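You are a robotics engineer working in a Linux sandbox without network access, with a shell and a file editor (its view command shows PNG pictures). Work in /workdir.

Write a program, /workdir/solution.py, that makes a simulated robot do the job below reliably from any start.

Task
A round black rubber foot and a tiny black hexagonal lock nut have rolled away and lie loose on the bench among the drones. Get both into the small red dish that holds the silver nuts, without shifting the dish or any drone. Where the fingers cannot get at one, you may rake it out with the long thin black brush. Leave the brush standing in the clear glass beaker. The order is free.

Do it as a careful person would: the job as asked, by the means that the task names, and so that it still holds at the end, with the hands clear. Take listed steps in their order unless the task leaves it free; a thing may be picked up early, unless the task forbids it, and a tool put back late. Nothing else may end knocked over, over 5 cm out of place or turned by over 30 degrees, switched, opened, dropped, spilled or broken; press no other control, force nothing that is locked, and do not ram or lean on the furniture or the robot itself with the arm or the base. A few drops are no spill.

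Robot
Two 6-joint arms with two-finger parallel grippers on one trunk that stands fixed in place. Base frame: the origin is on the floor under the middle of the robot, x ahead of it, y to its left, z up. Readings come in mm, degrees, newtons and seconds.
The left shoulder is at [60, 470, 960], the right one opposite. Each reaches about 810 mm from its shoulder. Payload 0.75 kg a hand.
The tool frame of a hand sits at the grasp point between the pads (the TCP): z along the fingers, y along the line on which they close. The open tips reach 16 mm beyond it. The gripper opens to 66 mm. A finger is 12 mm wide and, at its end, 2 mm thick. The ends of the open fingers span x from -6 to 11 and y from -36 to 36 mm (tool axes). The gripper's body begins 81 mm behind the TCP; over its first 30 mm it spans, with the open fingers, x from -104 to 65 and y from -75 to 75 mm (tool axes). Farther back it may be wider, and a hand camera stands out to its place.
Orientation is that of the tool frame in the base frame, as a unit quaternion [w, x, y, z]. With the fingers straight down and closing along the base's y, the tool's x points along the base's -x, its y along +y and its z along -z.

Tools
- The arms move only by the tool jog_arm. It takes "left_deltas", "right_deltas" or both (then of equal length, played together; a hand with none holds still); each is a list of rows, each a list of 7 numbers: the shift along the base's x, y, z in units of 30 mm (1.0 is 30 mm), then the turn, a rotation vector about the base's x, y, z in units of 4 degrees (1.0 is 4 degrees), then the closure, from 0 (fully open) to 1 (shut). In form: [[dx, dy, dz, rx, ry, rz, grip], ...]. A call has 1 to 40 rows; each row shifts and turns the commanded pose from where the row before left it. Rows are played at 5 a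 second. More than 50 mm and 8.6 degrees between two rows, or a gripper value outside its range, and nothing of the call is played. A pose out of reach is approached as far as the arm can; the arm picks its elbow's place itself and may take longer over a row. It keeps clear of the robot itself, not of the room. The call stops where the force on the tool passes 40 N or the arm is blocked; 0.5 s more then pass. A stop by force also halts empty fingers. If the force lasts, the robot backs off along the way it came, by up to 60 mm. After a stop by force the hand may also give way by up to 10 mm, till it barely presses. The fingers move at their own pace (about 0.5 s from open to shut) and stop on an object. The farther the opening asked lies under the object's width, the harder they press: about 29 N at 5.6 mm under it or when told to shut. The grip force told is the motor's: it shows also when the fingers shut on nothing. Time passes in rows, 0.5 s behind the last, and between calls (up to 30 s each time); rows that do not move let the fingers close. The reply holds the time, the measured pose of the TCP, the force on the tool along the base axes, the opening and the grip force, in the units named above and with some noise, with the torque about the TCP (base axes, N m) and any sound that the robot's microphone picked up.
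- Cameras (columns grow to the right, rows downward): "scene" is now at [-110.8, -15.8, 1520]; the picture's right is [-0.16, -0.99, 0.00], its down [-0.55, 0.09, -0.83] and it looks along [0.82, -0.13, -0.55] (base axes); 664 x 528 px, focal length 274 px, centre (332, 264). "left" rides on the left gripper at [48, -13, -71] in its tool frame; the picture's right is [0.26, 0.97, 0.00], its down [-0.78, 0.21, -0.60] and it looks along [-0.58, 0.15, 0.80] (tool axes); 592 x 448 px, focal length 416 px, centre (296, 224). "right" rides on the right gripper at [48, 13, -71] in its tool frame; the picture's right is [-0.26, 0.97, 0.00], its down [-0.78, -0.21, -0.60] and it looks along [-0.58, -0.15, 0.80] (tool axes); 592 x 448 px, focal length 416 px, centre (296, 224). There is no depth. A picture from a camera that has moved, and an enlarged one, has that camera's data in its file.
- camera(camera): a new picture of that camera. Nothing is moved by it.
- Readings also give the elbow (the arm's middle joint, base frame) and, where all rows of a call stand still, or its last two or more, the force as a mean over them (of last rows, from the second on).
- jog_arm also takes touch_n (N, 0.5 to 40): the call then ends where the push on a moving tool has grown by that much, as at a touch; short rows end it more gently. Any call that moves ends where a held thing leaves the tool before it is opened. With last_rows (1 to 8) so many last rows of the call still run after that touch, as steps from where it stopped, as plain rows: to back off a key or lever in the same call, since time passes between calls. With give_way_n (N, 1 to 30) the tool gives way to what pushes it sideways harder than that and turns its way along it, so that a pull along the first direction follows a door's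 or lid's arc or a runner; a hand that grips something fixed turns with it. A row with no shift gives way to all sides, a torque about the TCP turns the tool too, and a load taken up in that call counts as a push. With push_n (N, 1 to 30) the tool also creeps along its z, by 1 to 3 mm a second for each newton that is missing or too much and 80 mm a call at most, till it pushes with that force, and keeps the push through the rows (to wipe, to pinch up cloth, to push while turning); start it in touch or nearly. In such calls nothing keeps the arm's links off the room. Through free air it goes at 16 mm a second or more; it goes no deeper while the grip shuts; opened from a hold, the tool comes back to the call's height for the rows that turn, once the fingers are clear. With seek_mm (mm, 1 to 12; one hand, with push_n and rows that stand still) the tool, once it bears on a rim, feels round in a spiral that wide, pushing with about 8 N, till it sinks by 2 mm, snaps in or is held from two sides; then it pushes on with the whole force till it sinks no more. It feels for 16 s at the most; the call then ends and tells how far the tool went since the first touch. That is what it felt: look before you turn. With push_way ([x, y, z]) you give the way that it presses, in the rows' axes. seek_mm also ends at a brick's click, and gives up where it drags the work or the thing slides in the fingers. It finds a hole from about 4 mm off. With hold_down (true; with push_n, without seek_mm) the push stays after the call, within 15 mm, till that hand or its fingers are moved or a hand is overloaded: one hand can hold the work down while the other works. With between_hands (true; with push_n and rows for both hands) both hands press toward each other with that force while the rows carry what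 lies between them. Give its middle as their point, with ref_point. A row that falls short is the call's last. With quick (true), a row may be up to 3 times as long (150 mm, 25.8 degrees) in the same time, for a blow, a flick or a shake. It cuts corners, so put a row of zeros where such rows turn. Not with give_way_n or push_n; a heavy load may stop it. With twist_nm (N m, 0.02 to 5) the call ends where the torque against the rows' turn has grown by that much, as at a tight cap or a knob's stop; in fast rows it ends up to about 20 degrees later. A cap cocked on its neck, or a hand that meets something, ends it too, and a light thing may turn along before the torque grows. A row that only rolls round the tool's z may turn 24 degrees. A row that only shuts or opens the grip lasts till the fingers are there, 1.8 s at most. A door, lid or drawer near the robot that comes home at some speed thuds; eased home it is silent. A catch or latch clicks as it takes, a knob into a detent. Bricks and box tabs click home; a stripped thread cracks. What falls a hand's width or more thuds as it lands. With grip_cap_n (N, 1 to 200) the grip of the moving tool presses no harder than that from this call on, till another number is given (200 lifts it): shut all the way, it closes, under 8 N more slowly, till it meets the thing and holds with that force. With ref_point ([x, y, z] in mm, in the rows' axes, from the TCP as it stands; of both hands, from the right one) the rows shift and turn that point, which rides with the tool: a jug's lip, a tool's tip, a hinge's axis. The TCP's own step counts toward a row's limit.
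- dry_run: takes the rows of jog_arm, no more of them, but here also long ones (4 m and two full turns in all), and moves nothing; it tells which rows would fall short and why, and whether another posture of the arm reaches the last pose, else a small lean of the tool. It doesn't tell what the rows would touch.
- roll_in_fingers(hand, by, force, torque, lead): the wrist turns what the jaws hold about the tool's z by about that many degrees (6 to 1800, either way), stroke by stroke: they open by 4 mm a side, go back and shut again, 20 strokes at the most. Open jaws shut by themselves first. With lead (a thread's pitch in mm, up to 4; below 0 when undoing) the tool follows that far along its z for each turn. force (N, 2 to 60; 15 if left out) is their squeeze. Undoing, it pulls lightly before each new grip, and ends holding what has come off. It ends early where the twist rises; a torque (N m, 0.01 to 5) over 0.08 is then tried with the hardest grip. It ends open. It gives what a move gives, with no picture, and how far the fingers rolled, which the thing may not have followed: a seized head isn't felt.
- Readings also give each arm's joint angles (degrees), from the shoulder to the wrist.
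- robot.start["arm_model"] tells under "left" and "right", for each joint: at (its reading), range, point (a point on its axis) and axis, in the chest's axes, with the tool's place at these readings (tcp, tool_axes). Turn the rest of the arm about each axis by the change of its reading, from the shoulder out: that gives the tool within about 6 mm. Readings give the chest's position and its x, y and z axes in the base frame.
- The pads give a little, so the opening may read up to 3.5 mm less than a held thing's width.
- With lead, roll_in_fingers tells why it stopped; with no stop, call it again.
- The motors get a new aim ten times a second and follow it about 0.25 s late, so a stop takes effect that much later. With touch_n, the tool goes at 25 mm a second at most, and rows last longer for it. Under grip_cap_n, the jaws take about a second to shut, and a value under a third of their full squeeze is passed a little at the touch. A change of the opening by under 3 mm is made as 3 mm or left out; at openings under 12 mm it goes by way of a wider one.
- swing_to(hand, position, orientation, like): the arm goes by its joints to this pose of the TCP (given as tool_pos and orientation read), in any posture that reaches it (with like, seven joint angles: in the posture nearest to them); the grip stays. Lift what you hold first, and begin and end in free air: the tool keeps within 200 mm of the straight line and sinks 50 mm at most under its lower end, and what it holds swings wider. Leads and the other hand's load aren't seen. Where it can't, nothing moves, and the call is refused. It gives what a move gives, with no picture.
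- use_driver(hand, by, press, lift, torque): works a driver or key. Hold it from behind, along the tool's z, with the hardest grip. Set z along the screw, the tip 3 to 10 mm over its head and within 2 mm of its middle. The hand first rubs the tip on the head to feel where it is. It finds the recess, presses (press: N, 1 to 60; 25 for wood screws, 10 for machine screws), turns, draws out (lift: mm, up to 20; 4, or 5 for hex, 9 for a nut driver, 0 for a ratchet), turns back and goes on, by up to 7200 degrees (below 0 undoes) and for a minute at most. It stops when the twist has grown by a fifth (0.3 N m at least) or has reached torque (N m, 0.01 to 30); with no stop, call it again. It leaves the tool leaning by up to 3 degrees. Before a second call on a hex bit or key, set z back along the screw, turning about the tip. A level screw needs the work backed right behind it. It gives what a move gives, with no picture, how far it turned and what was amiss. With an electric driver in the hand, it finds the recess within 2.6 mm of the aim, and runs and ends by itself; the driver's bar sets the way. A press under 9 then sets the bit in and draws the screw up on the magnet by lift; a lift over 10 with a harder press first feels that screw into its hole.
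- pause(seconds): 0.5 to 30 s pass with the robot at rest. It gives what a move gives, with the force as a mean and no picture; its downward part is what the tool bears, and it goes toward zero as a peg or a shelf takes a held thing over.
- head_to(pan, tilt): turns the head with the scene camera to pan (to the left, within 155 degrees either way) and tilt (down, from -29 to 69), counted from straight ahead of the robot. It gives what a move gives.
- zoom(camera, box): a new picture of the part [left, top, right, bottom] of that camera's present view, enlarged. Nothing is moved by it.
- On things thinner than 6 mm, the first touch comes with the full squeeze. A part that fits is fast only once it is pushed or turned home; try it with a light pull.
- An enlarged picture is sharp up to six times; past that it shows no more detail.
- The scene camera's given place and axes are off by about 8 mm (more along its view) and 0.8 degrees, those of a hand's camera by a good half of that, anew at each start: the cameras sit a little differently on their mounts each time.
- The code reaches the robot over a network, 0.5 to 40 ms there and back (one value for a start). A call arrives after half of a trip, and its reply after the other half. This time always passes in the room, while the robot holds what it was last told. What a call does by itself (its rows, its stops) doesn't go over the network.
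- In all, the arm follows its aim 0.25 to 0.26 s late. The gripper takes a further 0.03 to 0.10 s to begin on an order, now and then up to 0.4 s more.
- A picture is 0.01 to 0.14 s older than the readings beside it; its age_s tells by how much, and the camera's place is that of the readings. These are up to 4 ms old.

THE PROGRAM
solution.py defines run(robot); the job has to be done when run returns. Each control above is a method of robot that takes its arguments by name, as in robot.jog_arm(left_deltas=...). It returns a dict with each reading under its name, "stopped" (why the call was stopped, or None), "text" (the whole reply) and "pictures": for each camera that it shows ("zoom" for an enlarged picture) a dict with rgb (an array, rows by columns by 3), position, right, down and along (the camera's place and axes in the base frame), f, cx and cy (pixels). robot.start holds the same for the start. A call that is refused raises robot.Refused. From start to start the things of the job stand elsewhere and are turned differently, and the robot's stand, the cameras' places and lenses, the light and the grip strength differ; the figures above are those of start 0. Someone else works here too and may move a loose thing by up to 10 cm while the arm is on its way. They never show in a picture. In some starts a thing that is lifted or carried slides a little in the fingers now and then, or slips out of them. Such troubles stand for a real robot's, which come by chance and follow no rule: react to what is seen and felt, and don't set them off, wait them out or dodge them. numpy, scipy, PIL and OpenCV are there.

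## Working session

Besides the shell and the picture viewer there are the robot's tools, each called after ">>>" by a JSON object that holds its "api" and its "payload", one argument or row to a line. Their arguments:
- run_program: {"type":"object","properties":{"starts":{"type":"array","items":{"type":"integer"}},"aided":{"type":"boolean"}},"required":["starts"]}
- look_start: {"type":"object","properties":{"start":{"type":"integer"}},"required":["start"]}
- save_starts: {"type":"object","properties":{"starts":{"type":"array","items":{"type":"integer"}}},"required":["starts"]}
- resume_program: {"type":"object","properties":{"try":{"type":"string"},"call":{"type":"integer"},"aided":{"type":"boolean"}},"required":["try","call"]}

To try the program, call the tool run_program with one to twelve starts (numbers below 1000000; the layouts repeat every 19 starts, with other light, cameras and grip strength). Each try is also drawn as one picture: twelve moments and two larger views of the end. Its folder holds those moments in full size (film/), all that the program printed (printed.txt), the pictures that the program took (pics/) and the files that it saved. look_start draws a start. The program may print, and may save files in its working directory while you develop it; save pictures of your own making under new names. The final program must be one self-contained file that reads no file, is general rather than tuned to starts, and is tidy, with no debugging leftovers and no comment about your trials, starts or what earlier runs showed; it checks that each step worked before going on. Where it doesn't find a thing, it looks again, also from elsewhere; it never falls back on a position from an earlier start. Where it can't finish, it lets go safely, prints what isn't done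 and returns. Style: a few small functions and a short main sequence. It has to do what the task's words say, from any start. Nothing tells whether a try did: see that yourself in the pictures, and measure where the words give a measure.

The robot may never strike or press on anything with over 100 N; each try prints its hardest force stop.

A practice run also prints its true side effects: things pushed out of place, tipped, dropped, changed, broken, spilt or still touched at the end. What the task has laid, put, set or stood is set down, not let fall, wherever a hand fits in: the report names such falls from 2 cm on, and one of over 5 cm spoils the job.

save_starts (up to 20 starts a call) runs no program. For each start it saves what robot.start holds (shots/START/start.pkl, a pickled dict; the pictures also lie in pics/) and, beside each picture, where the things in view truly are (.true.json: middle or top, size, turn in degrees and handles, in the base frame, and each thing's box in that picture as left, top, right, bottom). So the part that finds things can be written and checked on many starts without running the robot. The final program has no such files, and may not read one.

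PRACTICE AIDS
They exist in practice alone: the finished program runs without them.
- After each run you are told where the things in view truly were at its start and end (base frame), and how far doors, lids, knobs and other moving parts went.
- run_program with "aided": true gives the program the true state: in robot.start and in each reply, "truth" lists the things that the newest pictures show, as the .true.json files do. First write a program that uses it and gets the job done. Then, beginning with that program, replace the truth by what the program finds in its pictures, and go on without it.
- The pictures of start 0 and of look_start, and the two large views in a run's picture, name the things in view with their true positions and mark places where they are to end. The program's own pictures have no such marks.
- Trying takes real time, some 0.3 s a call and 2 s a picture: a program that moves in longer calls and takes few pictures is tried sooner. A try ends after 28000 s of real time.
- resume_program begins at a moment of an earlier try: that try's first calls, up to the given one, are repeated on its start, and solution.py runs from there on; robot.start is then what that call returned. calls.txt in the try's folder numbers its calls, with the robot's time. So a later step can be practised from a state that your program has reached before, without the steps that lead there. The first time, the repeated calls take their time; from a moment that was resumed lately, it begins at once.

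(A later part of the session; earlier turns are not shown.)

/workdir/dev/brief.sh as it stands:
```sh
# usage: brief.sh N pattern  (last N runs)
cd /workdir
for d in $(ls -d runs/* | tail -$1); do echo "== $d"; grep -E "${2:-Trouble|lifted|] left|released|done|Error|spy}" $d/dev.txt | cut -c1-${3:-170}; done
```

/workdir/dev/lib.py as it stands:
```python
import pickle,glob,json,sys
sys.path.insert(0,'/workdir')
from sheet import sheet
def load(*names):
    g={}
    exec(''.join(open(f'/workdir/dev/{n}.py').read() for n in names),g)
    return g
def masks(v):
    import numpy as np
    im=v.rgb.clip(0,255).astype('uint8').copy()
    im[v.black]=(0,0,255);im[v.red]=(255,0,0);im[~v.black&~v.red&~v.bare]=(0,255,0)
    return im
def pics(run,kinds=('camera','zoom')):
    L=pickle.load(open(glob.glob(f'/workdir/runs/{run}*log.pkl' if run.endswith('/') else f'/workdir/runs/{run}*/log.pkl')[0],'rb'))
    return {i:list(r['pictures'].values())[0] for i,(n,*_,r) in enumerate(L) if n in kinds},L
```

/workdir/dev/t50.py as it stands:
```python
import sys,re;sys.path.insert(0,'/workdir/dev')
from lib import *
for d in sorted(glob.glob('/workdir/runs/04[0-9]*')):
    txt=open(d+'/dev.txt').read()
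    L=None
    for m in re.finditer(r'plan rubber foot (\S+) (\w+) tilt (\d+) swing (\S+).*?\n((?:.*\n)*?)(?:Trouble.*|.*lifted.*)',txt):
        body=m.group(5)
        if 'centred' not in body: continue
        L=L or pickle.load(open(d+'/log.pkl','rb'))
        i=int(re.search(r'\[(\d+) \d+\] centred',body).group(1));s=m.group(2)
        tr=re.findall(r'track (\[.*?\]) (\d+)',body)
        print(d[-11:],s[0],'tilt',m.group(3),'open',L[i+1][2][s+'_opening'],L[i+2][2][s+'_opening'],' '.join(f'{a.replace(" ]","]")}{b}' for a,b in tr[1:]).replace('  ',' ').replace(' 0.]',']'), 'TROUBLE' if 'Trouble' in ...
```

>>> {"api": "run_program", "payload": {
  "starts": [35,54,63,70,89,90,91,92,93,94],
  "aided": true
}}

```text
start 35: the program ran to its end; ended at 175 s after 138 calls; force stops 0; side effects: none; picture: runs/040_start35/film.png
truly, at the start (base frame, mm): rubber foot middle [404.0, 45.0, 911.0], turned 117.0 degrees; nut dish middle [480.0, -20.0, 911.0], turned -90.0 degrees; lock nut middle [360.0, -213.0, 904.0], turned -70.0 degrees; flux brush middle [347.0, 152.0, 906.0], turned -90.0 degrees; lab beaker middle [419.0, 135.0, 947.0], turned 99.0 degrees; propeller nut middle [391.0, -175.0, 938.0], turned -90.0 degrees; long-range drone motor middle [391.0, -175.0, 920.0], turned to 0.0 degrees (shut 0.0, open 360.0); spare nut middle [468.0, -41.0, 906.0], turned -84.0 degrees; spare nut middle [461.0, -18.0, 906.0], turned -67.0 degrees; spare nut middle [494.0, -44.0, 906.0], turned -55.0 degrees; screw-on propeller middle [323.0, -425.0, 1000.0], turned -90.0 degrees; spare nut middle [497.0, -21.0, 906.0], turned -41.0 degrees; cargo drone motor middle [329.0, -436.0, 987.0], turned to -0.0 degrees (shut 0.0, open 360.0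); spare nut middle [496.0, 2.0, 906.0], turned -75.0 degrees; long-range drone middle [484.0, -305.0, 945.0], turned -94.0 degrees; propeller nut middle [678.0, 213.0, 1078.0], turned -90.0 degrees
truly, at the end (base frame, mm): rubber foot middle [478.0, -8.0, 913.0], turned 108.0 degrees; nut dish middle [480.0, -20.0, 911.0], turned -90.0 degrees; lock nut middle [490.0, -35.0, 906.0], turned -69.0 degrees; flux brush middle [426.0, 112.0, 970.0], turned 107.0 degrees; lab beaker middle [422.0, 135.0, 947.0], turned 95.0 degrees; cargo drone tracking ball middle [361.0, -509.0, 1109.0], turned 178.0 degrees; cargo drone tracking ball middle [361.0, -493.0, 1076.0], turned 178.0 degrees; screw-on propeller middle [323.0, -425.0, 1000.0], turned -90.0 degrees; cargo drone motor middle [329.0, -436.0, 987.0], turned to -0.0 degrees (shut 0.0, open 360.0); propeller nut middle [361.0, -418.0, 938.0], turned -90.0 degrees; long-range drone motor middle [361.0, -418.0, 920.0], turned to 0.0 degrees (shut 0.0, open 360.0); cargo drone middle [439.0, -578.0, 1000.0], turned 178.0 degrees; screw-on propeller middle [535.0, -432.0, 1000.0], turned -90.0 degrees; screw-on propeller middle [310.0, -720.0, 1000.0], turned -90.0 degrees; cargo drone motor middle [541.0, -443.0, 987.0], turned to -0.0 degrees (shut 0.0, open 360.0); cargo drone motor middle [320.0, -713.0, 987.0], turned to -0.0 degrees (shut 0.0, open 360.0)
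truly, parts that move: long-range drone motor turns from 0 (shut) to 360 (open) degrees: 0 at the start, 0 to 0 on the way, 0 at the end; cargo drone motor turns from 0 (shut) to 360 (open) degrees: -0 at the start, -0 to -0 on the way, -0 at the end; cargo drone motor turns from 0 (shut) to 360 (open) degrees: -0 at the start, -0 to -0 on the way, -0 at the end; long-range drone motor turns from 0 (shut) to 360 (open) degrees: 0 at the start, 0 to 0 on the way, 0 at the end; cargo drone motor turns from 0 (shut) to 360 (open) degrees: -0 at the start, -0 to -0 on the way, -0 at the end; long-range drone motor turns from 0 (shut) to 360 (open) degrees: 0 at the start, 0 to 0 on the way, 0 at the end; long-range drone motor turns from 0 (shut) to 360 (open) degrees: 0 at the start, 0 to 0 on the way, 0 at the end; cargo drone motor turns from 0 (shut) to 360 (open) degrees: -0 at the start, -0 to -0 on the way, -0 at the end

start 54: the program ran to its end; ended at 180 s after 143 calls; force stops 0; side effects: none; picture: runs/040_start54/film.png
truly, at the start (base frame, mm): rubber foot middle [404.0, 45.0, 911.0], turned 117.0 degrees; nut dish middle [480.0, -20.0, 911.0], turned -90.0 degrees; flux brush middle [347.0, 152.0, 906.0], turned -90.0 degrees; lab beaker middle [419.0, 135.0, 947.0], turned 99.0 degrees; cargo drone tracking ball middle [362.0, -509.0, 1109.0], turned 178.0 degrees; cargo drone tracking ball middle [361.0, -493.0, 1076.0], turned 178.0 degrees; screw-on propeller middle [323.0, -425.0, 1000.0], turned -90.0 degrees; cargo drone motor middle [329.0, -436.0, 987.0], turned to -0.0 degrees (shut 0.0, open 360.0); propeller nut middle [362.0, -418.0, 938.0], turned -90.0 degrees; cargo drone middle [439.0, -578.0, 1000.0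], turned 178.0 degrees; long-range drone motor middle [362.0, -418.0, 920.0], turned to 0.0 degrees (shut 0.0, open 360.0); screw-on propeller middle [310.0, -720.0, 1000.0], turned -90.0 degrees; screw-on propeller middle [535.0, -432.0, 1000.0], turned -90.0 degrees; cargo drone motor middle [320.0, -713.0, 987.0], turned to -0.0 degrees (shut 0.0, open 360.0); cargo drone motor middle [541.0, -443.0, 987.0], turned to -0.0 degrees (shut 0.0, open 360.0); cargo drone tracking ball middle [567.0, -536.0, 1000.0], turned 178.0 degrees
truly, at the end (base frame, mm): rubber foot middle [481.0, -7.0, 913.0], turned 97.0 degrees; nut dish middle [480.0, -20.0, 911.0], turned -90.0 degrees; lock nut middle [482.0, -29.0, 906.0], turned -127.0 degrees; flux brush middle [417.0, 110.0, 973.0], turned 106.0 degrees; lab beaker middle [420.0, 135.0, 947.0], turned 98.0 degrees; cargo drone tracking ball middle [362.0, -509.0, 1109.0], turned 178.0 degrees; cargo drone tracking ball middle [361.0, -493.0, 1076.0], turned 178.0 degrees; screw-on propeller middle [323.0, -425.0, 1000.0], turned -90.0 degrees; cargo drone motor middle [329.0, -436.0, 987.0], turned to -0.0 degrees (shut 0.0, open 360.0); propeller nut middle [362.0, -418.0, 938.0], turned -90.0 degrees; long-range drone motor middle [362.0, -418.0, 920.0], turned to 0.0 degrees (shut 0.0, open 360.0); cargo drone middle [439.0, -578.0, 1000.0], turned 178.0 degrees; screw-on propeller middle [535.0, -432.0, 1000.0], turned -90.0 degrees; screw-on propeller middle [310.0, -720.0, 1000.0], turned -90.0 degrees; cargo drone motor middle [541.0, -443.0, 987.0], turned to -0.0 degrees (shut 0.0, open 360.0); cargo drone motor middle [320.0, -713.0, 987.0], turned to -0.0 degrees (shut 0.0, open 360.0)
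truly, parts that move: cargo drone motor turns from 0 (shut) to 360 (open) degrees: -0 at the start, -0 to -0 on the way, -0 at the end; long-range drone motor turns from 0 (shut) to 360 (open) degrees: 0 at the start, 0 to 0 on the way, 0 at the end; cargo drone motor turns from 0 (shut) to 360 (open) degrees: -0 at the start, -0 to -0 on the way, -0 at the end; cargo drone motor turns from 0 (shut) to 360 (open) degrees: -0 at the start, -0 to -0 on the way, -0 at the end; long-range drone motor turns from 0 (shut) to 360 (open) degrees: 0 at the start, 0 to 0 on the way, 0 at the end; long-range drone motor turns from 0 (shut) to 360 (open) degrees: 0 at the start, 0 to 0 on the way, 0 at the end; long-range drone motor turns from 0 (shut) to 360 (open) degrees: 0 at the start, 0 to 0 on the way, 0 at the end; cargo drone motor turns from 0 (shut) to 360 (open) degrees: -0 at the start, -0 to -0 on the way, -0 at the end

start 63: the program ran to its end; ended at 225 s after 179 calls; force stops 0; side effects: none; picture: runs/040_start63/film.png
truly, at the start (base frame, mm): rubber foot middle [481.0, -56.0, 911.0], turned 44.0 degrees; nut dish middle [436.0, 61.0, 911.0], turned 11.0 degrees; flux brush middle [347.0, 102.0, 906.0], turned -90.0 degrees; lab beaker middle [517.0, 209.0, 947.0], turned 94.0 degrees; cargo drone tracking ball middle [362.0, -559.0, 1109.0], turned 178.0 degrees; cargo drone tracking ball middle [361.0, -543.0, 1076.0], turned 178.0 degrees; screw-on propeller middle [323.0, -475.0, 1000.0], turned -90.0 degrees; cargo drone motor middle [329.0, -486.0, 987.0], turned to -0.0 degrees (shut 0.0, open 360.0); propeller nut middle [362.0, -468.0, 938.0], turned -90.0 degrees; long-range drone motor middle [362.0, -468.0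, 920.0], turned to 0.0 degrees (shut 0.0, open 360.0); cargo drone middle [439.0, -628.0, 1000.0], turned 178.0 degrees; screw-on propeller middle [535.0, -482.0, 1000.0], turned -90.0 degrees; cargo drone motor middle [541.0, -493.0, 987.0], turned to -0.0 degrees (shut 0.0, open 360.0); spare nut middle [411.0, 72.0, 906.0], turned 26.0 degrees; long-range drone middle [485.0, -355.0, 945.0], turned -94.0 degrees; spare nut middle [434.0, 78.0, 906.0], turned 60.0 degrees
truly, at the end (base frame, mm): rubber foot middle [429.0, 60.0, 913.0], turned 64.0 degrees; nut dish middle [436.0, 61.0, 911.0], turned 11.0 degrees; lock nut middle [452.0, 67.0, 906.0], turned -21.0 degrees; flux brush middle [526.0, 189.0, 971.0], turned 114.0 degrees; lab beaker middle [517.0, 209.0, 947.0], turned 94.0 degrees; cargo drone tracking ball middle [362.0, -559.0, 1109.0], turned 178.0 degrees; cargo drone tracking ball middle [361.0, -543.0, 1076.0], turned 178.0 degrees; screw-on propeller middle [323.0, -475.0, 1000.0], turned -90.0 degrees; cargo drone motor middle [329.0, -486.0, 987.0], turned to -0.0 degrees (shut 0.0, open 360.0); long-range drone motor middle [362.0, -468.0, 920.0], turned to 0.0 degrees (shut 0.0, open 360.0); cargo drone middle [439.0, -628.0, 1000.0], turned 178.0 degrees; screw-on propeller middle [535.0, -482.0, 1000.0], turned -90.0 degrees; cargo drone motor middle [541.0, -493.0, 987.0], turned to -0.0 degrees (shut 0.0, open 360.0); propeller nut middle [391.0, -225.0, 938.0], turned -90.0 degrees; long-range drone middle [485.0, -355.0, 945.0], turned -94.0 degrees; long-range drone motor middle [391.0, -225.0, 920.0], turned to 0.0 degrees (shut 0.0, open 360.0)
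truly, parts that move: cargo drone motor turns from 0 (shut) to 360 (open) degrees: -0 at the start, -0 to -0 on the way, -0 at the end; long-range drone motor turns from 0 (shut) to 360 (open) degrees: 0 at the start, 0 to 0 on the way, 0 at the end; cargo drone motor turns from 0 (shut) to 360 (open) degrees: -0 at the start, -0 to -0 on the way, -0 at the end; long-range drone motor turns from 0 (shut) to 360 (open) degrees: 0 at the start, 0 to 0 on the way, 0 at the end; long-range drone motor turns from 0 (shut) to 360 (open) degrees: 0 at the start, 0 to 0 on the way, 0 at the end; cargo drone motor turns from 0 (shut) to 360 (open) degrees: -0 at the start, -0 to -0 on the way, -0 at the end; long-range drone motor turns from 0 (shut) to 360 (open) degrees: 0 at the start, 0 to 0 on the way, 0 at the end; long-range drone motor turns from 0 (shut) to 360 (open) degrees: 0 at the start, 0 to 0 on the way, 0 at the end

start 70: the program ran to its end; ended at 259 s after 214 calls; force stops 0; side effects: none; picture: runs/040_start70/film.png
truly, at the start (base frame, mm): rubber foot middle [326.0, -104.0, 911.0], turned 49.0 degrees; nut dish middle [460.0, 38.0, 911.0], turned -8.0 degrees; flux brush middle [347.0, 152.0, 906.0], turned -90.0 degrees; lab beaker middle [512.0, 404.0, 947.0], turned -37.0 degrees; cargo drone tracking ball middle [362.0, -509.0, 1109.0], turned 178.0 degrees; cargo drone tracking ball middle [361.0, -493.0, 1076.0], turned 178.0 degrees; screw-on propeller middle [323.0, -425.0, 1000.0], turned -90.0 degrees; cargo drone motor middle [329.0, -436.0, 987.0], turned to -0.0 degrees (shut 0.0, open 360.0); propeller nut middle [362.0, -418.0, 938.0], turned -90.0 degrees; cargo drone middle [439.0, -578.0, 1000.0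], turned 178.0 degrees; long-range drone motor middle [362.0, -418.0, 920.0], turned to 0.0 degrees (shut 0.0, open 360.0); screw-on propeller middle [535.0, -432.0, 1000.0], turned -90.0 degrees; screw-on propeller middle [310.0, -720.0, 1000.0], turned -90.0 degrees; cargo drone motor middle [541.0, -443.0, 987.0], turned to -0.0 degrees (shut 0.0, open 360.0); cargo drone tracking ball middle [567.0, -536.0, 1000.0], turned 178.0 degrees; propeller nut middle [552.0, -436.0, 938.0], turned -90.0 degrees
truly, at the end (base frame, mm): rubber foot middle [446.0, 34.0, 913.0], turned 2.0 degrees; nut dish middle [460.0, 38.0, 911.0], turned -8.0 degrees; lock nut middle [477.0, 43.0, 906.0], turned -58.0 degrees; flux brush middle [517.0, 377.0, 973.0], turned 120.0 degrees; lab beaker middle [512.0, 404.0, 947.0], turned -38.0 degrees; cargo drone tracking ball middle [362.0, -509.0, 1109.0], turned 178.0 degrees; cargo drone tracking ball middle [361.0, -493.0, 1076.0], turned 178.0 degrees; screw-on propeller middle [323.0, -425.0, 1000.0], turned -90.0 degrees; cargo drone motor middle [329.0, -436.0, 987.0], turned to -0.0 degrees (shut 0.0, open 360.0); propeller nut middle [362.0, -418.0, 938.0], turned -90.0 degrees; long-range drone motor middle [362.0, -418.0, 920.0], turned to 0.0 degrees (shut 0.0, open 360.0); cargo drone middle [439.0, -578.0, 1000.0], turned 178.0 degrees; screw-on propeller middle [535.0, -432.0, 1000.0], turned -90.0 degrees; screw-on propeller middle [310.0, -720.0, 1000.0], turned -90.0 degrees; cargo drone motor middle [541.0, -443.0, 987.0], turned to -0.0 degrees (shut 0.0, open 360.0); cargo drone tracking ball middle [567.0, -536.0, 1000.0], turned 178.0 degrees
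truly, parts that move: cargo drone motor turns from 0 (shut) to 360 (open) degrees: -0 at the start, -0 to -0 on the way, -0 at the end; long-range drone motor turns from 0 (shut) to 360 (open) degrees: 0 at the start, 0 to 0 on the way, 0 at the end; cargo drone motor turns from 0 (shut) to 360 (open) degrees: -0 at the start, -0 to -0 on the way, -0 at the end; long-range drone motor turns from 0 (shut) to 360 (open) degrees: 0 at the start, 0 to 0 on the way, 0 at the end; long-range drone motor turns from 0 (shut) to 360 (open) degrees: 0 at the start, 0 to 0 on the way, 0 at the end; long-range drone motor turns from 0 (shut) to 360 (open) degrees: 0 at the start, 0 to 0 on the way, 0 at the end; cargo drone motor turns from 0 (shut) to 360 (open) degrees: -0 at the start, -0 to -0 on the way, -0 at the end; box clasp turns from 0 (shut) to 120 (open) degrees: 0 at the start, 0 to 0 on the way, 0 at the end

start 89: the program ran to its end; ended at 226 s after 179 calls; force stops 0; side effects: none; picture: runs/040_start89/film.png
truly, at the start (base frame, mm): rubber foot middle [326.0, -104.0, 911.0], turned 49.0 degrees; nut dish middle [460.0, 38.0, 911.0], turned -8.0 degrees; flux brush middle [347.0, 152.0, 906.0], turned -90.0 degrees; lab beaker middle [512.0, 404.0, 947.0], turned -37.0 degrees; cargo drone tracking ball middle [362.0, -509.0, 1109.0], turned 178.0 degrees; cargo drone tracking ball middle [361.0, -493.0, 1076.0], turned 178.0 degrees; screw-on propeller middle [323.0, -425.0, 1000.0], turned -90.0 degrees; cargo drone motor middle [329.0, -436.0, 987.0], turned to -0.0 degrees (shut 0.0, open 360.0); propeller nut middle [362.0, -418.0, 938.0], turned -90.0 degrees; cargo drone middle [439.0, -578.0, 1000.0], turned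 178.0 degrees; long-range drone motor middle [362.0, -418.0, 920.0], turned to 0.0 degrees (shut 0.0, open 360.0); screw-on propeller middle [535.0, -432.0, 1000.0], turned -90.0 degrees; screw-on propeller middle [310.0, -720.0, 1000.0], turned -90.0 degrees; cargo drone motor middle [541.0, -443.0, 987.0], turned to -0.0 degrees (shut 0.0, open 360.0); cargo drone motor middle [320.0, -713.0, 987.0], turned to -0.0 degrees (shut 0.0, open 360.0); cargo drone tracking ball middle [567.0, -536.0, 1000.0], turned 178.0 degrees
truly, at the end (base frame, mm): rubber foot middle [447.0, 38.0, 913.0], turned 75.0 degrees; nut dish middle [460.0, 38.0, 911.0], turned -8.0 degrees; lock nut middle [476.0, 50.0, 907.0], turned 156.0 degrees; flux brush middle [525.0, 383.0, 971.0], turned 128.0 degrees; lab beaker middle [512.0, 404.0, 947.0], turned -37.0 degrees; cargo drone tracking ball middle [362.0, -509.0, 1109.0], turned 178.0 degrees; cargo drone tracking ball middle [361.0, -493.0, 1076.0], turned 178.0 degrees; screw-on propeller middle [323.0, -425.0, 1000.0], turned -90.0 degrees; cargo drone motor middle [329.0, -436.0, 987.0], turned to -0.0 degrees (shut 0.0, open 360.0); propeller nut middle [362.0, -418.0, 938.0], turned -90.0 degrees; long-range drone motor middle [362.0, -418.0, 920.0], turned to 0.0 degrees (shut 0.0, open 360.0); cargo drone middle [439.0, -578.0, 1000.0], turned 178.0 degrees; screw-on propeller middle [535.0, -432.0, 1000.0], turned -90.0 degrees; screw-on propeller middle [310.0, -720.0, 1000.0], turned -90.0 degrees; cargo drone motor middle [541.0, -443.0, 987.0], turned to -0.0 degrees (shut 0.0, open 360.0); cargo drone motor middle [320.0, -713.0, 987.0], turned to -0.0 degrees (shut 0.0, open 360.0)
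truly, parts that move: cargo drone motor turns from 0 (shut) to 360 (open) degrees: -0 at the start, -0 to -0 on the way, -0 at the end; long-range drone motor turns from 0 (shut) to 360 (open) degrees: 0 at the start, 0 to 0 on the way, 0 at the end; cargo drone motor turns from 0 (shut) to 360 (open) degrees: -0 at the start, -0 to -0 on the way, -0 at the end; cargo drone motor turns from 0 (shut) to 360 (open) degrees: -0 at the start, -0 to -0 on the way, -0 at the end; long-range drone motor turns from 0 (shut) to 360 (open) degrees: 0 at the start, 0 to 0 on the way, 0 at the end; cargo drone motor turns from 0 (shut) to 360 (open) degrees: -0 at the start, -0 to -0 on the way, -0 at the end; long-range drone motor turns from 0 (shut) to 360 (open) degrees: 0 at the start, 0 to 0 on the way, 0 at the end; long-range drone motor turns from 0 (shut) to 360 (open) degrees: 0 at the start, 0 to 0 on the way, 0 at the end

start 90: the program ran to its end; ended at 180 s after 145 calls; force stops 0; side effects: none; picture: runs/040_start90/film.png
truly, at the start (base frame, mm): rubber foot middle [375.0, -159.0, 911.0], turned -148.0 degrees; nut dish middle [462.0, -17.0, 911.0], turned 26.0 degrees; lock nut middle [360.0, -313.0, 904.0], turned -70.0 degrees; flux brush middle [347.0, 52.0, 906.0], turned -90.0 degrees; lab beaker middle [419.0, 290.0, 947.0], turned 156.0 degrees; propeller nut middle [391.0, -275.0, 938.0], turned -90.0 degrees; long-range drone motor middle [391.0, -275.0, 920.0], turned to 0.0 degrees (shut 0.0, open 360.0); spare nut middle [435.0, -13.0, 906.0], turned 42.0 degrees; propeller middle [532.0, -241.0, 904.0], turned 157.0 degrees; long-range drone middle [485.0, -405.0, 945.0], turned -94.0 degrees; calibration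 key middle [605.0, 563.0, 945.0], slid to -0.0 (shut 0.0, open 2.0); propeller nut middle [590.0, -286.0, 938.0], turned -90.0 degrees; screw-on propeller middle [323.0, -525.0, 1000.0], turned -90.0 degrees; long-range drone motor middle [590.0, -286.0, 920.0], turned to 0.0 degrees (shut 0.0, open 360.0); cargo drone motor middle [329.0, -536.0, 987.0], turned to -0.0 degrees (shut 0.0, open 360.0); pitch stick middle [653.0, 571.0, 969.0], turned to 0.0 degrees (shut 0.0, open 24.0)
truly, at the end (base frame, mm): rubber foot middle [453.0, -27.0, 913.0], turned -144.0 degrees; nut dish middle [462.0, -17.0, 911.0], turned 26.0 degrees; lock nut middle [472.0, -11.0, 906.0], turned 63.0 degrees; flux brush middle [425.0, 269.0, 971.0], turned 114.0 degrees; lab beaker middle [419.0, 290.0, 947.0], turned 156.0 degrees; cargo drone tracking ball middle [361.0, -593.0, 1076.0], turned 178.0 degrees; screw-on propeller middle [323.0, -525.0, 1000.0], turned -90.0 degrees; cargo drone motor middle [329.0, -536.0, 987.0], turned to -0.0 degrees (shut 0.0, open 360.0); propeller nut middle [362.0, -518.0, 938.0], turned -90.0 degrees; long-range drone motor middle [362.0, -518.0, 920.0], turned to 0.0 degrees (shut 0.0, open 360.0); propeller nut middle [391.0, -275.0, 938.0], turned -90.0 degrees; long-range drone motor middle [391.0, -275.0, 920.0], turned to 0.0 degrees (shut 0.0, open 360.0); screw-on propeller middle [535.0, -532.0, 1000.0], turned -90.0 degrees; long-range drone middle [485.0, -405.0, 945.0], turned -94.0 degrees; cargo drone motor middle [541.0, -543.0, 987.0], turned to -0.0 degrees (shut 0.0, open 360.0); cargo drone middle [439.0, -678.0, 1000.0], turned 178.0 degrees
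truly, parts that move: long-range drone motor turns from 0 (shut) to 360 (open) degrees: 0 at the start, 0 to 0 on the way, 0 at the end; calibration key slides from 0 (shut) to 2 (open) mm: -0 at the start, -0 to -0 on the way, -0 at the end; long-range drone motor turns from 0 (shut) to 360 (open) degrees: 0 at the start, 0 to 0 on the way, 0 at the end; cargo drone motor turns from 0 (shut) to 360 (open) degrees: -0 at the start, -0 to -0 on the way, -0 at the end; pitch stick turns from 0 (shut) to 24 (open) degrees: 0 at the start, 0 to 0 on the way, 0 at the end; long-range drone motor turns from 0 (shut) to 360 (open) degrees: 0 at the start, 0 to 0 on the way, 0 at the end; cargo drone motor turns from 0 (shut) to 360 (open) degrees: -0 at the start, -0 to -0 on the way, -0 at the end; cargo drone motor turns from 0 (shut) to 360 (open) degrees: -0 at the start, -0 to -0 on the way, -0 at the end

start 91: the program ran to its end; ended at 180 s after 145 calls; force stops 0; side effects: none; picture: runs/040_start91/film.png
truly, at the start (base frame, mm): rubber foot middle [372.0, -36.0, 911.0], turned 43.0 degrees; nut dish middle [480.0, -70.0, 911.0], turned -90.0 degrees; lock nut middle [360.0, -263.0, 904.0], turned -70.0 degrees; flux brush middle [347.0, 102.0, 906.0], turned -90.0 degrees; lab beaker middle [556.0, 158.0, 947.0], turned 157.0 degrees; propeller nut middle [391.0, -225.0, 938.0], turned -90.0 degrees; long-range drone motor middle [391.0, -225.0, 920.0], turned to 0.0 degrees (shut 0.0, open 360.0); spare nut middle [461.0, -68.0, 906.0], turned -67.0 degrees; spare nut middle [468.0, -91.0, 906.0], turned -84.0 degrees; spare nut middle [494.0, -94.0, 906.0], turned -55.0 degrees; spare nut middle [497.0, -71.0, 906.0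], turned -41.0 degrees; spare nut middle [496.0, -48.0, 906.0], turned -75.0 degrees; propeller middle [532.0, -191.0, 904.0], turned 157.0 degrees; long-range drone middle [485.0, -355.0, 945.0], turned -94.0 degrees; screw-on propeller middle [323.0, -475.0, 1000.0], turned -90.0 degrees; cargo drone motor middle [329.0, -486.0, 987.0], turned to -0.0 degrees (shut 0.0, open 360.0)
truly, at the end (base frame, mm): rubber foot middle [477.0, -55.0, 913.0], turned 6.0 degrees; nut dish middle [480.0, -70.0, 911.0], turned -90.0 degrees; lock nut middle [492.0, -81.0, 906.0], turned 156.0 degrees; flux brush middle [558.0, 139.0, 977.0], turned 118.0 degrees; lab beaker middle [556.0, 158.0, 947.0], turned 157.0 degrees; cargo drone tracking ball middle [362.0, -559.0, 1109.0], turned 178.0 degrees; cargo drone tracking ball middle [361.0, -543.0, 1076.0], turned 178.0 degrees; screw-on propeller middle [323.0, -475.0, 1000.0], turned -90.0 degrees; cargo drone motor middle [329.0, -486.0, 987.0], turned to -0.0 degrees (shut 0.0, open 360.0); propeller nut middle [362.0, -468.0, 938.0], turned -90.0 degrees; long-range drone motor middle [362.0, -468.0, 920.0], turned to 0.0 degrees (shut 0.0, open 360.0); cargo drone middle [439.0, -628.0, 1000.0], turned 178.0 degrees; screw-on propeller middle [535.0, -482.0, 1000.0], turned -90.0 degrees; cargo drone motor middle [541.0, -493.0, 987.0], turned to -0.0 degrees (shut 0.0, open 360.0); propeller nut middle [391.0, -225.0, 938.0], turned -90.0 degrees; long-range drone middle [485.0, -355.0, 945.0], turned -94.0 degrees
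truly, parts that move: long-range drone motor turns from 0 (shut) to 360 (open) degrees: 0 at the start, 0 to 0 on the way, 0 at the end; cargo drone motor turns from 0 (shut) to 360 (open) degrees: -0 at the start, -0 to -0 on the way, -0 at the end; cargo drone motor turns from 0 (shut) to 360 (open) degrees: -0 at the start, -0 to -0 on the way, -0 at the end; long-range drone motor turns from 0 (shut) to 360 (open) degrees: 0 at the start, 0 to 0 on the way, 0 at the end; cargo drone motor turns from 0 (shut) to 360 (open) degrees: -0 at the start, -0 to -0 on the way, -0 at the end; long-range drone motor turns from 0 (shut) to 360 (open) degrees: 0 at the start, 0 to 0 on the way, 0 at the end; long-range drone motor turns from 0 (shut) to 360 (open) degrees: 0 at the start, 0 to 0 on the way, 0 at the end; long-range drone motor turns from 0 (shut) to 360 (open) degrees: 0 at the start, 0 to 0 on the way, 0 at the end

start 92: the program ran to its end; ended at 178 s after 139 calls; force stops 0; side effects: none; picture: runs/040_start92/film.png
truly, at the start (base frame, mm): rubber foot middle [404.0, 45.0, 911.0], turned 117.0 degrees; nut dish middle [480.0, -20.0, 911.0], turned -90.0 degrees; lock nut middle [360.0, -213.0, 904.0], turned -70.0 degrees; flux brush middle [347.0, 152.0, 906.0], turned -90.0 degrees; lab beaker middle [419.0, 135.0, 947.0], turned 99.0 degrees; propeller nut middle [391.0, -175.0, 938.0], turned -90.0 degrees; long-range drone motor middle [391.0, -175.0, 920.0], turned to 0.0 degrees (shut 0.0, open 360.0); spare nut middle [468.0, -41.0, 906.0], turned -84.0 degrees; spare nut middle [494.0, -44.0, 906.0], turned -55.0 degrees; spare nut middle [497.0, -21.0, 906.0], turned -41.0 degrees; screw-on propeller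 middle [323.0, -425.0, 1000.0], turned -90.0 degrees; long-range drone middle [485.0, -305.0, 945.0], turned -94.0 degrees; cargo drone motor middle [329.0, -436.0, 987.0], turned to -0.0 degrees (shut 0.0, open 360.0); propeller middle [532.0, -141.0, 904.0], turned 157.0 degrees; propeller nut middle [362.0, -418.0, 938.0], turned -90.0 degrees; propeller nut middle [590.0, -186.0, 938.0], turned -90.0 degrees
truly, at the end (base frame, mm): rubber foot middle [482.0, -7.0, 913.0], turned 121.0 degrees; nut dish middle [481.0, -18.0, 911.0], turned -90.0 degrees; lock nut middle [515.0, -23.0, 906.0], turned -82.0 degrees; flux brush middle [427.0, 113.0, 970.0], turned 105.0 degrees; lab beaker middle [421.0, 135.0, 947.0], turned 96.0 degrees; cargo drone tracking ball middle [362.0, -509.0, 1109.0], turned 178.0 degrees; cargo drone tracking ball middle [361.0, -493.0, 1076.0], turned 178.0 degrees; screw-on propeller middle [323.0, -425.0, 1000.0], turned -90.0 degrees; cargo drone motor middle [329.0, -436.0, 987.0], turned to -0.0 degrees (shut 0.0, open 360.0); propeller nut middle [362.0, -418.0, 938.0], turned -90.0 degrees; long-range drone motor middle [362.0, -418.0, 920.0], turned to 0.0 degrees (shut 0.0, open 360.0); cargo drone middle [439.0, -578.0, 1000.0], turned 178.0 degrees; screw-on propeller middle [535.0, -432.0, 1000.0], turned -90.0 degrees; screw-on propeller middle [310.0, -720.0, 1000.0], turned -90.0 degrees; cargo drone motor middle [541.0, -443.0, 987.0], turned to -0.0 degrees (shut 0.0, open 360.0); cargo drone motor middle [320.0, -713.0, 987.0], turned to -0.0 degrees (shut 0.0, open 360.0)
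truly, parts that move: long-range drone motor turns from 0 (shut) to 360 (open) degrees: 0 at the start, 0 to 0 on the way, 0 at the end; cargo drone motor turns from 0 (shut) to 360 (open) degrees: -0 at the start, -0 to -0 on the way, -0 at the end; cargo drone motor turns from 0 (shut) to 360 (open) degrees: -0 at the start, -0 to -0 on the way, -0 at the end; cargo drone motor turns from 0 (shut) to 360 (open) degrees: -0 at the start, -0 to -0 on the way, -0 at the end; long-range drone motor turns from 0 (shut) to 360 (open) degrees: 0 at the start, 0 to 0 on the way, 0 at the end; long-range drone motor turns from 0 (shut) to 360 (open) degrees: 0 at the start, 0 to 0 on the way, 0 at the end; long-range drone motor turns from 0 (shut) to 360 (open) degrees: 0 at the start, 0 to 0 on the way, 0 at the end; scout drone motor turns from 0 (shut) to 360 (open) degrees: -0 at the start, -0 to -0 on the way, -0 at the end

start 93: the program ran to its end; ended at 332 s after 263 calls; force stops 0; side effects: stray nut was dropped, not set down; picture: runs/040_start93/film.png
truly, at the start (base frame, mm): rubber foot middle [324.0, -52.0, 911.0], turned 154.0 degrees; nut dish middle [447.0, 22.0, 911.0], turned 159.0 degrees; lock nut middle [360.0, -263.0, 904.0], turned -70.0 degrees; flux brush middle [347.0, 102.0, 906.0], turned -90.0 degrees; lab beaker middle [398.0, 318.0, 947.0], turned -74.0 degrees; propeller nut middle [391.0, -225.0, 938.0], turned -90.0 degrees; long-range drone motor middle [391.0, -225.0, 920.0], turned to 0.0 degrees (shut 0.0, open 360.0); spare nut middle [462.0, -1.0, 906.0], turned 174.0 degrees; propeller middle [532.0, -191.0, 904.0], turned 157.0 degrees; long-range drone middle [485.0, -355.0, 945.0], turned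 -94.0 degrees; propeller nut middle [590.0, -236.0, 938.0], turned -90.0 degrees; screw-on propeller middle [323.0, -475.0, 1000.0], turned -90.0 degrees; cargo drone motor middle [329.0, -486.0, 987.0], turned to -0.0 degrees (shut 0.0, open 360.0); long-range drone motor middle [590.0, -236.0, 920.0], turned to 0.0 degrees (shut 0.0, open 360.0); scout drone motor middle [678.0, 163.0, 1059.0], turned to -0.0 degrees (shut 0.0, open 360.0)
truly, at the end (base frame, mm): rubber foot middle [457.0, 19.0, 913.0], turned 158.0 degrees; nut dish middle [447.0, 22.0, 911.0], turned 159.0 degrees; flux brush middle [408.0, 302.0, 978.0], turned 149.0 degrees; lab beaker middle [397.0, 318.0, 947.0], turned -74.0 degrees; cargo drone tracking ball middle [362.0, -559.0, 1109.0], turned 178.0 degrees; cargo drone tracking ball middle [361.0, -543.0, 1076.0], turned 178.0 degrees; screw-on propeller middle [323.0, -475.0, 1000.0], turned -90.0 degrees; cargo drone motor middle [329.0, -486.0, 987.0], turned to -0.0 degrees (shut 0.0, open 360.0); propeller nut middle [362.0, -468.0, 938.0], turned -90.0 degrees; long-range drone motor middle [362.0, -468.0, 920.0], turned to 0.0 degrees (shut 0.0, open 360.0); cargo drone middle [439.0, -628.0, 1000.0], turned 178.0 degrees; screw-on propeller middle [535.0, -482.0, 1000.0], turned -90.0 degrees; cargo drone motor middle [541.0, -493.0, 987.0], turned to -0.0 degrees (shut 0.0, open 360.0); long-range drone middle [485.0, -355.0, 945.0], turned -94.0 degrees; long-range drone motor middle [391.0, -225.0, 920.0], turned to 0.0 degrees (shut 0.0, open 360.0); screw-on propeller middle [310.0, -770.0, 1000.0], turned -90.0 degrees
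truly, parts that move: long-range drone motor turns from 0 (shut) to 360 (open) degrees: 0 at the start, 0 to 0 on the way, 0 at the end; cargo drone motor turns from 0 (shut) to 360 (open) degrees: -0 at the start, -0 to -0 on the way, -0 at the end; long-range drone motor turns from 0 (shut) to 360 (open) degrees: 0 at the start, 0 to 0 on the way, 0 at the end; scout drone motor turns from 0 (shut) to 360 (open) degrees: -0 at the start, -0 to -0 on the way, -0 at the end; cargo drone motor turns from 0 (shut) to 360 (open) degrees: -0 at the start, -0 to -0 on the way, -0 at the end; long-range drone motor turns from 0 (shut) to 360 (open) degrees: 0 at the start, 0 to 0 on the way, 0 at the end; cargo drone motor turns from 0 (shut) to 360 (open) degrees: -0 at the start, -0 to -0 on the way, -0 at the end; long-range drone motor turns from 0 (shut) to 360 (open) degrees: 0 at the start, 0 to 0 on the way, 0 at the end

start 94: the program ran to its end; ended at 210 s after 173 calls; force stops 0; side effects: none; picture: runs/040_start94/film.png
truly, at the start (base frame, mm): rubber foot middle [363.0, -22.0, 911.0], turned 38.0 degrees; nut dish middle [390.0, 81.0, 911.0], turned -89.0 degrees; flux brush middle [297.0, 202.0, 906.0], turned -90.0 degrees; lab beaker middle [418.0, 295.0, 947.0], turned -112.0 degrees; cargo drone tracking ball middle [312.0, -459.0, 1109.0], turned 178.0 degrees; cargo drone tracking ball middle [311.0, -443.0, 1076.0], turned 178.0 degrees; screw-on propeller middle [273.0, -375.0, 1000.0], turned -90.0 degrees; cargo drone motor middle [279.0, -386.0, 987.0], turned to -0.0 degrees (shut 0.0, open 360.0); cargo drone middle [389.0, -528.0, 1000.0], turned 178.0 degrees; screw-on propeller middle [260.0, -670.0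, 1000.0], turned -90.0 degrees; screw-on propeller middle [485.0, -382.0, 1000.0], turned -90.0 degrees; long-range drone motor middle [312.0, -368.0, 920.0], turned to 0.0 degrees (shut 0.0, open 360.0); cargo drone motor middle [270.0, -663.0, 987.0], turned to -0.0 degrees (shut 0.0, open 360.0); cargo drone motor middle [491.0, -393.0, 987.0], turned to -0.0 degrees (shut 0.0, open 360.0); cargo drone tracking ball middle [517.0, -486.0, 1000.0], turned 178.0 degrees; spare nut middle [373.0, 109.0, 906.0], turned -70.0 degrees
truly, at the end (base frame, mm): rubber foot middle [408.0, 62.0, 913.0], turned 76.0 degrees; nut dish middle [392.0, 79.0, 911.0], turned -89.0 degrees; lock nut middle [395.0, 83.0, 906.0], turned 122.0 degrees; flux brush middle [427.0, 269.0, 973.0], turned 136.0 degrees; lab beaker middle [418.0, 295.0, 947.0], turned -112.0 degrees; cargo drone tracking ball middle [312.0, -459.0, 1109.0], turned 178.0 degrees; cargo drone tracking ball middle [311.0, -443.0, 1076.0], turned 178.0 degrees; screw-on propeller middle [273.0, -375.0, 1000.0], turned -90.0 degrees; cargo drone motor middle [279.0, -386.0, 987.0], turned to -0.0 degrees (shut 0.0, open 360.0); cargo drone middle [389.0, -528.0, 1000.0], turned 178.0 degrees; long-range drone motor middle [312.0, -368.0, 920.0], turned to 0.0 degrees (shut 0.0, open 360.0); screw-on propeller middle [260.0, -670.0, 1000.0], turned -90.0 degrees; screw-on propeller middle [485.0, -382.0, 1000.0], turned -90.0 degrees; cargo drone motor middle [270.0, -663.0, 987.0], turned to -0.0 degrees (shut 0.0, open 360.0); cargo drone motor middle [491.0, -393.0, 987.0], turned to -0.0 degrees (shut 0.0, open 360.0); cargo drone tracking ball middle [517.0, -486.0, 1000.0], turned 178.0 degrees
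truly, parts that move: cargo drone motor turns from 0 (shut) to 360 (open) degrees: -0 at the start, -0 to -0 on the way, -0 at the end; long-range drone motor turns from 0 (shut) to 360 (open) degrees: 0 at the start, 0 to 0 on the way, 0 at the end; cargo drone motor turns from 0 (shut) to 360 (open) degrees: -0 at the start, -0 to -0 on the way, -0 at the end; cargo drone motor turns from 0 (shut) to 360 (open) degrees: -0 at the start, -0 to -0 on the way, -0 at the end; long-range drone motor turns from 0 (shut) to 360 (open) degrees: 0 at the start, 0 to 0 on the way, 0 at the end; long-range drone motor turns from 0 (shut) to 360 (open) degrees: 0 at the start, 0 to 0 on the way, 0 at the end; long-range drone motor turns from 0 (shut) to 360 (open) degrees: 0 at the start, 0 to 0 on the way, 0 at the end; cargo drone motor turns from 0 (shut) to 360 (open) degrees: -0 at the start, -0 to -0 on the way, -0 at the end
```

```bash
cd /workdir; sh dev/brief.sh 10 "Trouble|\] left|done|Error|spy" 130; sed -i 's#runs/03\[0-9\]\*#runs/04[0-9]*#' dev/t50.py; python dev/t50.py
```

```text
== runs/040_start35
[44 58] left lock nut ('err', ([-1., -8.]), 'z', 899.0, 'tilt', 98, 'dish', [480.0, -20.0])
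[85 108] left rubber foot ('err', ([-1.,  1.]), 'z', 902.0, 'tilt', 0, 'dish', [480.0, -20.0])
All done.
== runs/040_start54
[44 57] left lock nut ('err', ([ 2., -2.]), 'z', 902.0, 'tilt', 0, 'dish', [480.0, -20.0])
[89 110] left rubber foot ('err', ([ 1., -1.]), 'z', 902.0, 'tilt', 0, 'dish', [480.0, -20.0])
All done.
== runs/040_start63
Trouble: stopped in row 5 (right hand): the held thing left the tool; the commanded pose is now the measured one
[81 102] left lock nut ('err', ([ 3.9, -0.2]), 'z', 902.0, 'tilt', 0, 'dish', [436.0, 61.0])
[124 155] left rubber foot ('err', ([1.9, 0.4]), 'z', 902.0, 'tilt', 0, 'dish', [436.0, 61.0])
All done.
== runs/040_start70
Trouble: stopped in row 9 (right hand): the held thing left the tool; the commanded pose is now the measured one
Trouble: the lock nut is no longer before the fingers
[112 132] left lock nut ('err', ([-3.1, -5.3]), 'z', 901.0, 'tilt', 98, 'dish', [460.0, 38.0])
[157 188] left rubber foot ('err', ([2.3, 4.9]), 'z', 902.0, 'tilt', 0, 'dish', [460.0, 38.0])
All done.
== runs/040_start89
Trouble: stopped in row 22 (right hand): the held thing left the tool; the commanded pose is now the measured one
[81 104] left lock nut ('err', ([ -0.2, -11.1]), 'z', 899.0, 'tilt', 98, 'dish', [460.0, 38.0])
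[126 158] left rubber foot ('err', ([1.9, 0.8]), 'z', 902.0, 'tilt', 0, 'dish', [460.0, 38.0])
All done.
== runs/040_start90
[46 58] left lock nut ('err', ([-1.4, -1. ]), 'z', 902.0, 'tilt', 0, 'dish', [462.0, -17.0])
[88 108] left rubber foot ('err', ([ 0.5, -2. ]), 'z', 902.0, 'tilt', 0, 'dish', [462.0, -17.0])
All done.
== runs/040_start91
[44 56] left lock nut ('err', ([  2., -10.]), 'z', 902.0, 'tilt', 180, 'dish', [480.0, -70.0])
[87 106] left rubber foot ('err', ([2., 2.]), 'z', 902.0, 'tilt', 0, 'dish', [480.0, -70.0])
All done.
== runs/040_start92
[44 57] left lock nut ('err', ([  9., -31.]), 'z', 901.0, 'tilt', 98, 'dish', [480.0, -20.0])
[86 110] left rubber foot ('err', ([-1., -1.]), 'z', 902.0, 'tilt', 0, 'dish', [481.0, -18.0])
All done.
== runs/040_start93
Trouble: stopped in row 4 (right hand): the held thing left the tool; the commanded pose is now the measured one
Trouble: the lock nut slipped
Trouble: the lock nut or its goal is nowhere in sight
[169 216] left rubber foot ('err', ([0.6, 0.2]), 'z', 902.0, 'tilt', 0, 'dish', [447.0, 22.0])
All done.
== runs/040_start94
[50 59] left lock nut ('err', ([8.1, 6.1]), 'z', 899.0, 'tilt', 98, 'dish', [390.0, 81.0])
Trouble: the rubber foot is no longer before the fingers
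[106 130] left rubber foot ('err', ([ -5.3, -11.7]), 'z', 902.0, 'tilt', 0, 'dish', [392.0, 79.0])
All done.
040_start35 r tilt 25 open 23.2 21.4 [ 5.9 -1. ]89 [ 0.5 -1.5]96 [ 0. -0.5]96 
040_start54 r tilt 25 open 23.6 21.1 [ 2.5 -3.3]92 [-0.6 -2.4]95 [0.4 0.1]94 
040_start63 r tilt 35 open 23.0 21.4 [-4.4 -3.8]96 [-2.5 -2. ]96 [1.8 1.3]94 
040_start70 l tilt 30 open 23.5 21.4 [7.7 1.3]93 [ 2.8 -0.9]95 [ 0.4 -1.4]93 
040_start89 r tilt 25 open 23.0 21.1 [1.7 2.8]95 [1.4 1.9]95 [-0.  0.4]97 
040_start90 r tilt 15 open 23.1 21.0 [-0.9 -0.4]92 [ 0. -0.]94 [-0.5 -0.6]93 
040_start91 r tilt 15 open 23.1 21.4 [ 5.5 -5. ]97 [ 2.7 -2.4]93 [-0.2 0.2]96 
040_start92 r tilt 25 open 23.6 21.8 [ 3.7 -3.5]96 [ 0.6 -2.5]95 [0.6 1.8]94 
040_start93 l tilt 20 open 23.4 21.1 [-1.  1.2]91 [-1.5 1.1]94 [-0. -0.4]96 
040_start94 l tilt 40 open 23.5 21.6 [-2.5 -1.5]93 [-1.  4.5]93 [ 0. -2.5]94 
```

```bash
cd /workdir; grep -vE "mount|bench (left|right)" runs/040_start93/dev.txt | cut -c1-190 | awk '!/contents/ || (NR%6==0)' | head -60; for s in 63 70 89; do echo == $s; grep -vE "mount|bench|contents" runs/040_start$s/dev.txt | cut -c1-150 | sed -n '1,/Trouble/p' | tail -5; done
```

```text
[10 9] bench scene beaker [417. 327. 995.] dish (([467. ,  24.8]), 315) sights [[[377.0, -266.0]], [[341.0, -51.0]], [[356.0, 155.0]]] placed []
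[10 9] plan lock nut 14.9 right tilt 5 swing -80 elbow 108
[13 15] locate lock nut [-20.9  -1.    0. ] ('true', [360.0, -263.0, 904.0], 0, ([-3.5, -3.7, -4. ]))
[13 15] track [-0.1 -0.1  0. ] 75
[15 18] track [1.7 2.2 0. ] 74
[25 30] touch 900.6 [-0.9, -0.8, 10.0] 
[26 30] track [1.3 1.4 0. ] 77
[33 37] track [0.2 0.4 0. ] 76
[33 37] centred 900.6 [-0.4 -0.6  0.9]
[36 46] lifted lock nut 9.9 base [ 4.3  0.  16.1] shift [-18.    3.1   0.6]
[36 46] spot [11.  3.  0.] -9.4 right tilt 25 swing 0 elbow 50
Trouble: stopped in row 4 (right hand): the held thing left the tool; the commanded pose is now the measured one
[37 49] letting go lock nut 0.0 ('err', ([ -7.5, 300.4]), 'z', 897.0, 'tilt', 98, 'dish', [447.0, 22.0])
[46 56] bench scene beaker [417. 327. 995.] dish (([466.7,  24.8]), 315) sights [[[355.0, -265.0]], [[341.0, -51.0]], [[356.0, 155.0]]] placed []
[46 56] plan lock nut 6.8 right tilt 10 swing -70 elbow 114
[49 62] locate lock nut [-20.7  -0.7   0. ] ('true', [335.0, -260.0, 904.0], 98, ([-0.7, -5.9, -4. ]))
[49 62] track [-0.1 -0.1  0. ] 79
[51 65] track [1.9 0.9 0. ] 74
[61 77] touch 900.4 [0.2, 1.6, 11.3] 
[62 77] track [1.5 2.  0. ] 64
[68 83] track [-0.3 -0.3  0. ] 66
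[68 83] centred 900.4 [ 0.8 -0.7  0.6]
[72 93] lifted lock nut 10.8 base [ 4.   0.  16.8] shift [-18.    2.    0.4]
[72 93] spot [12.  2.  0.] -9.8 right tilt 25 swing -10 elbow 49
Trouble: the lock nut slipped
[73 99] letting go lock nut 3.6 ('err', ([30. , 50.5]), 'z', 981.0, 'tilt', 111, 'dish', [447.0, 22.0])
[82 107] bench scene beaker [417. 327. 995.] dish (([467. ,  24.7]), 318) sights [[], [[341.0, -51.0]], [[356.0, 155.0]]] placed []
[122 159] contents s(-2,-19) s(-29,-17) s(21,-13) s(24,13) s(-22,15) s(0,17)
Trouble: the lock nut or its goal is nowhere in sight
[133 170] bench scene beaker [417. 327. 995.] dish (([467. ,  24.7]), 318) sights [[], [[341.0, -51.0]], [[356.0, 155.0]]] placed []
[133 170] plan rubber foot 6.8 left tilt 20 swing 0 elbow 65
[136 176] locate rubber foot [-18.1  -7.7   0. ] ('true', [324.0, -52.0, 911.0], 0, ([ -1.3,  -7. , -11. ]))
[136 176] track [ 0. -0.  0.] 92
[138 180] track [-1.   1.2  0. ] 91
[149 192] touch 900.6 [-6.3, 10.2, 0.4] 
[150 192] track [-1.5  1.1  0. ] 94
[156 198] track [-0.  -0.4  0. ] 96
[156 198] centred 900.6 [1.4 0.3 0.4]
[159 204] lifted rubber foot 21.1 base [ 7.9  0.  20.2] shift [-20.9  -5.4   0.6]
[159 204] spot [-11.  -1.   0.] -5.3 left tilt 20 swing -10 elbow 60
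[161 207] dish [-0.5 -0.9  0.1] twist [ 0.  -0.3 -3. ] seen 144 ('true', [447.0, 22.0, 911.0], 0, ([ -1.4,  -3.5, -10.4]))
[163 208] dish [-2.2 -0.3  0.7] twist [ 0.  -1.7 -3.2] seen 165 ('true', [447.0, 22.0, 911.0], 0, ([-1.6, -2.7, -9.7]))
[167 214] letting go rubber foot 21.1 ('err', ([ 0. , -1.1]), 'z', 905.0, 'tilt', 1, 'dish', [447.0, 22.0])
[169 216] left rubber foot ('err', ([0.6, 0.2]), 'z', 902.0, 'tilt', 0, 'dish', [447.0, 22.0])
[177 223] contents r(-13,-3) s(-3,-19) s(0,17) s(24,14) s(-23,15) s(20,-13)
[177 223] bench scene beaker [417. 327. 995.] dish (([466.7,  24.7]), 318) sights [[], [], [[356.0, 155.0]]] placed ['r']
[177 223] plan brush 1.5 left tilt 25 swing -44 elbow 109 inward -32
[180 229] locate brush [-12.9  -8.8   0. ] ('true', [347.0, 102.0, 906.0], 90, ([-4.1, 44.5, -6. ]))
[180 229] track [0. 0. 0.] -2.2
[182 232] track [-1.2 -1.9  0. ] -0.9
[193 244] touch 900.4 [-1.6, 3.2, 7.2] 
[197 248] centred 900.4 [-0.4 -0.3 -0.3]
[199 253] lifted brush 5.9 base [23.4  0.   9.1] shift [-14.2 -10.3   0.4]
[202 262] end [ 423.6  320.4 1021.1] expected [ 417.2  327.6 1018.5] ('brush-beaker', ([  5., -12., 154.]), [1018.0, 1183.0], 'tilt', 93, 'beaker', [398.0, 318.0, 947.0], 0)
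[204 263] end [ 414.3  327.5 1023. ] expected [ 414.6  327.2 1023. ] ('brush-beaker', ([ -4.,  -6., 156.]), [1020.0, 1186.0], 'tilt', 93, 'beaker', [398.0, 318.0, 947.0], 0)
[219 279] touch 1001.9 [1.7, 1.4, 0.5] ('brush-beaker', ([ 4., -7., 39.]), [904.0, 1069.0], 'tilt', 93, 'beaker', [398.0, 318.0, 947.0], 0)
[220 281] letting go brush 5.9 ('brush-beaker', ([ 18., -17.,  39.]), [903.0, 1068.0], 'tilt', 93, 'beaker', [398.0, 318.0, 947.0], 0)
[222 284] released ('brush-beaker', ([ 11., -16.,  31.]), [903.0, 1053.0], 'tilt', 88, 'beaker', [397.0, 318.0, 947.0], 0)
[230 291] bench scene beaker [417. 327. 995.] dish (([466.7,  24.8]), 318) sights [[], [], []] placed ['b', 'r']
[239 302] contents r(-12,-4) s(24,13) s(-22,14) s(21,-13) s(0,16)
== 63
[33 36] track [0.  0.1 0. ] 72
[33 36] centred 900.1 [-0.1  0.4  0.6]
[36 45] lifted lock nut 9.9 base [ 2.5  0.  16. ] shift [  8.3 -10.5   0.1]
[36 45] spot [11.  2.  0.] -6.8 right tilt 35 swing -10 elbow 59
Trouble: stopped in row 5 (right hand): the held thing left the tool; the commanded pose is now the measured one
== 70
[32 34] track [-0.3 -0.2  0. ] 78
[32 34] centred 900.2 [ 0.8  0.9 -1.5]
[35 40] lifted lock nut 9.5 base [ 1.5  0.  17.6] shift [10.6 -3.1  0.2]
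[35 40] spot [-13.  -2.   0.] -6.0 right tilt 31 swing -20 elbow 60
Trouble: stopped in row 9 (right hand): the held thing left the tool; the commanded pose is now the measured one
== 89
[31 33] track [-0.5 -0.1  0. ] 76
[31 33] centred 900.0 [-0.  -0.3  0.7]
[34 43] lifted lock nut 9.9 base [ 3.2  0.  15.6] shift [9.5 4.1 0. ]
[34 43] spot [-13.  -2.   0.] -5.8 right tilt 30 swing 0 elbow 63
Trouble: stopped in row 22 (right hand): the held thing left the tool; the commanded pose is now the measured one
```

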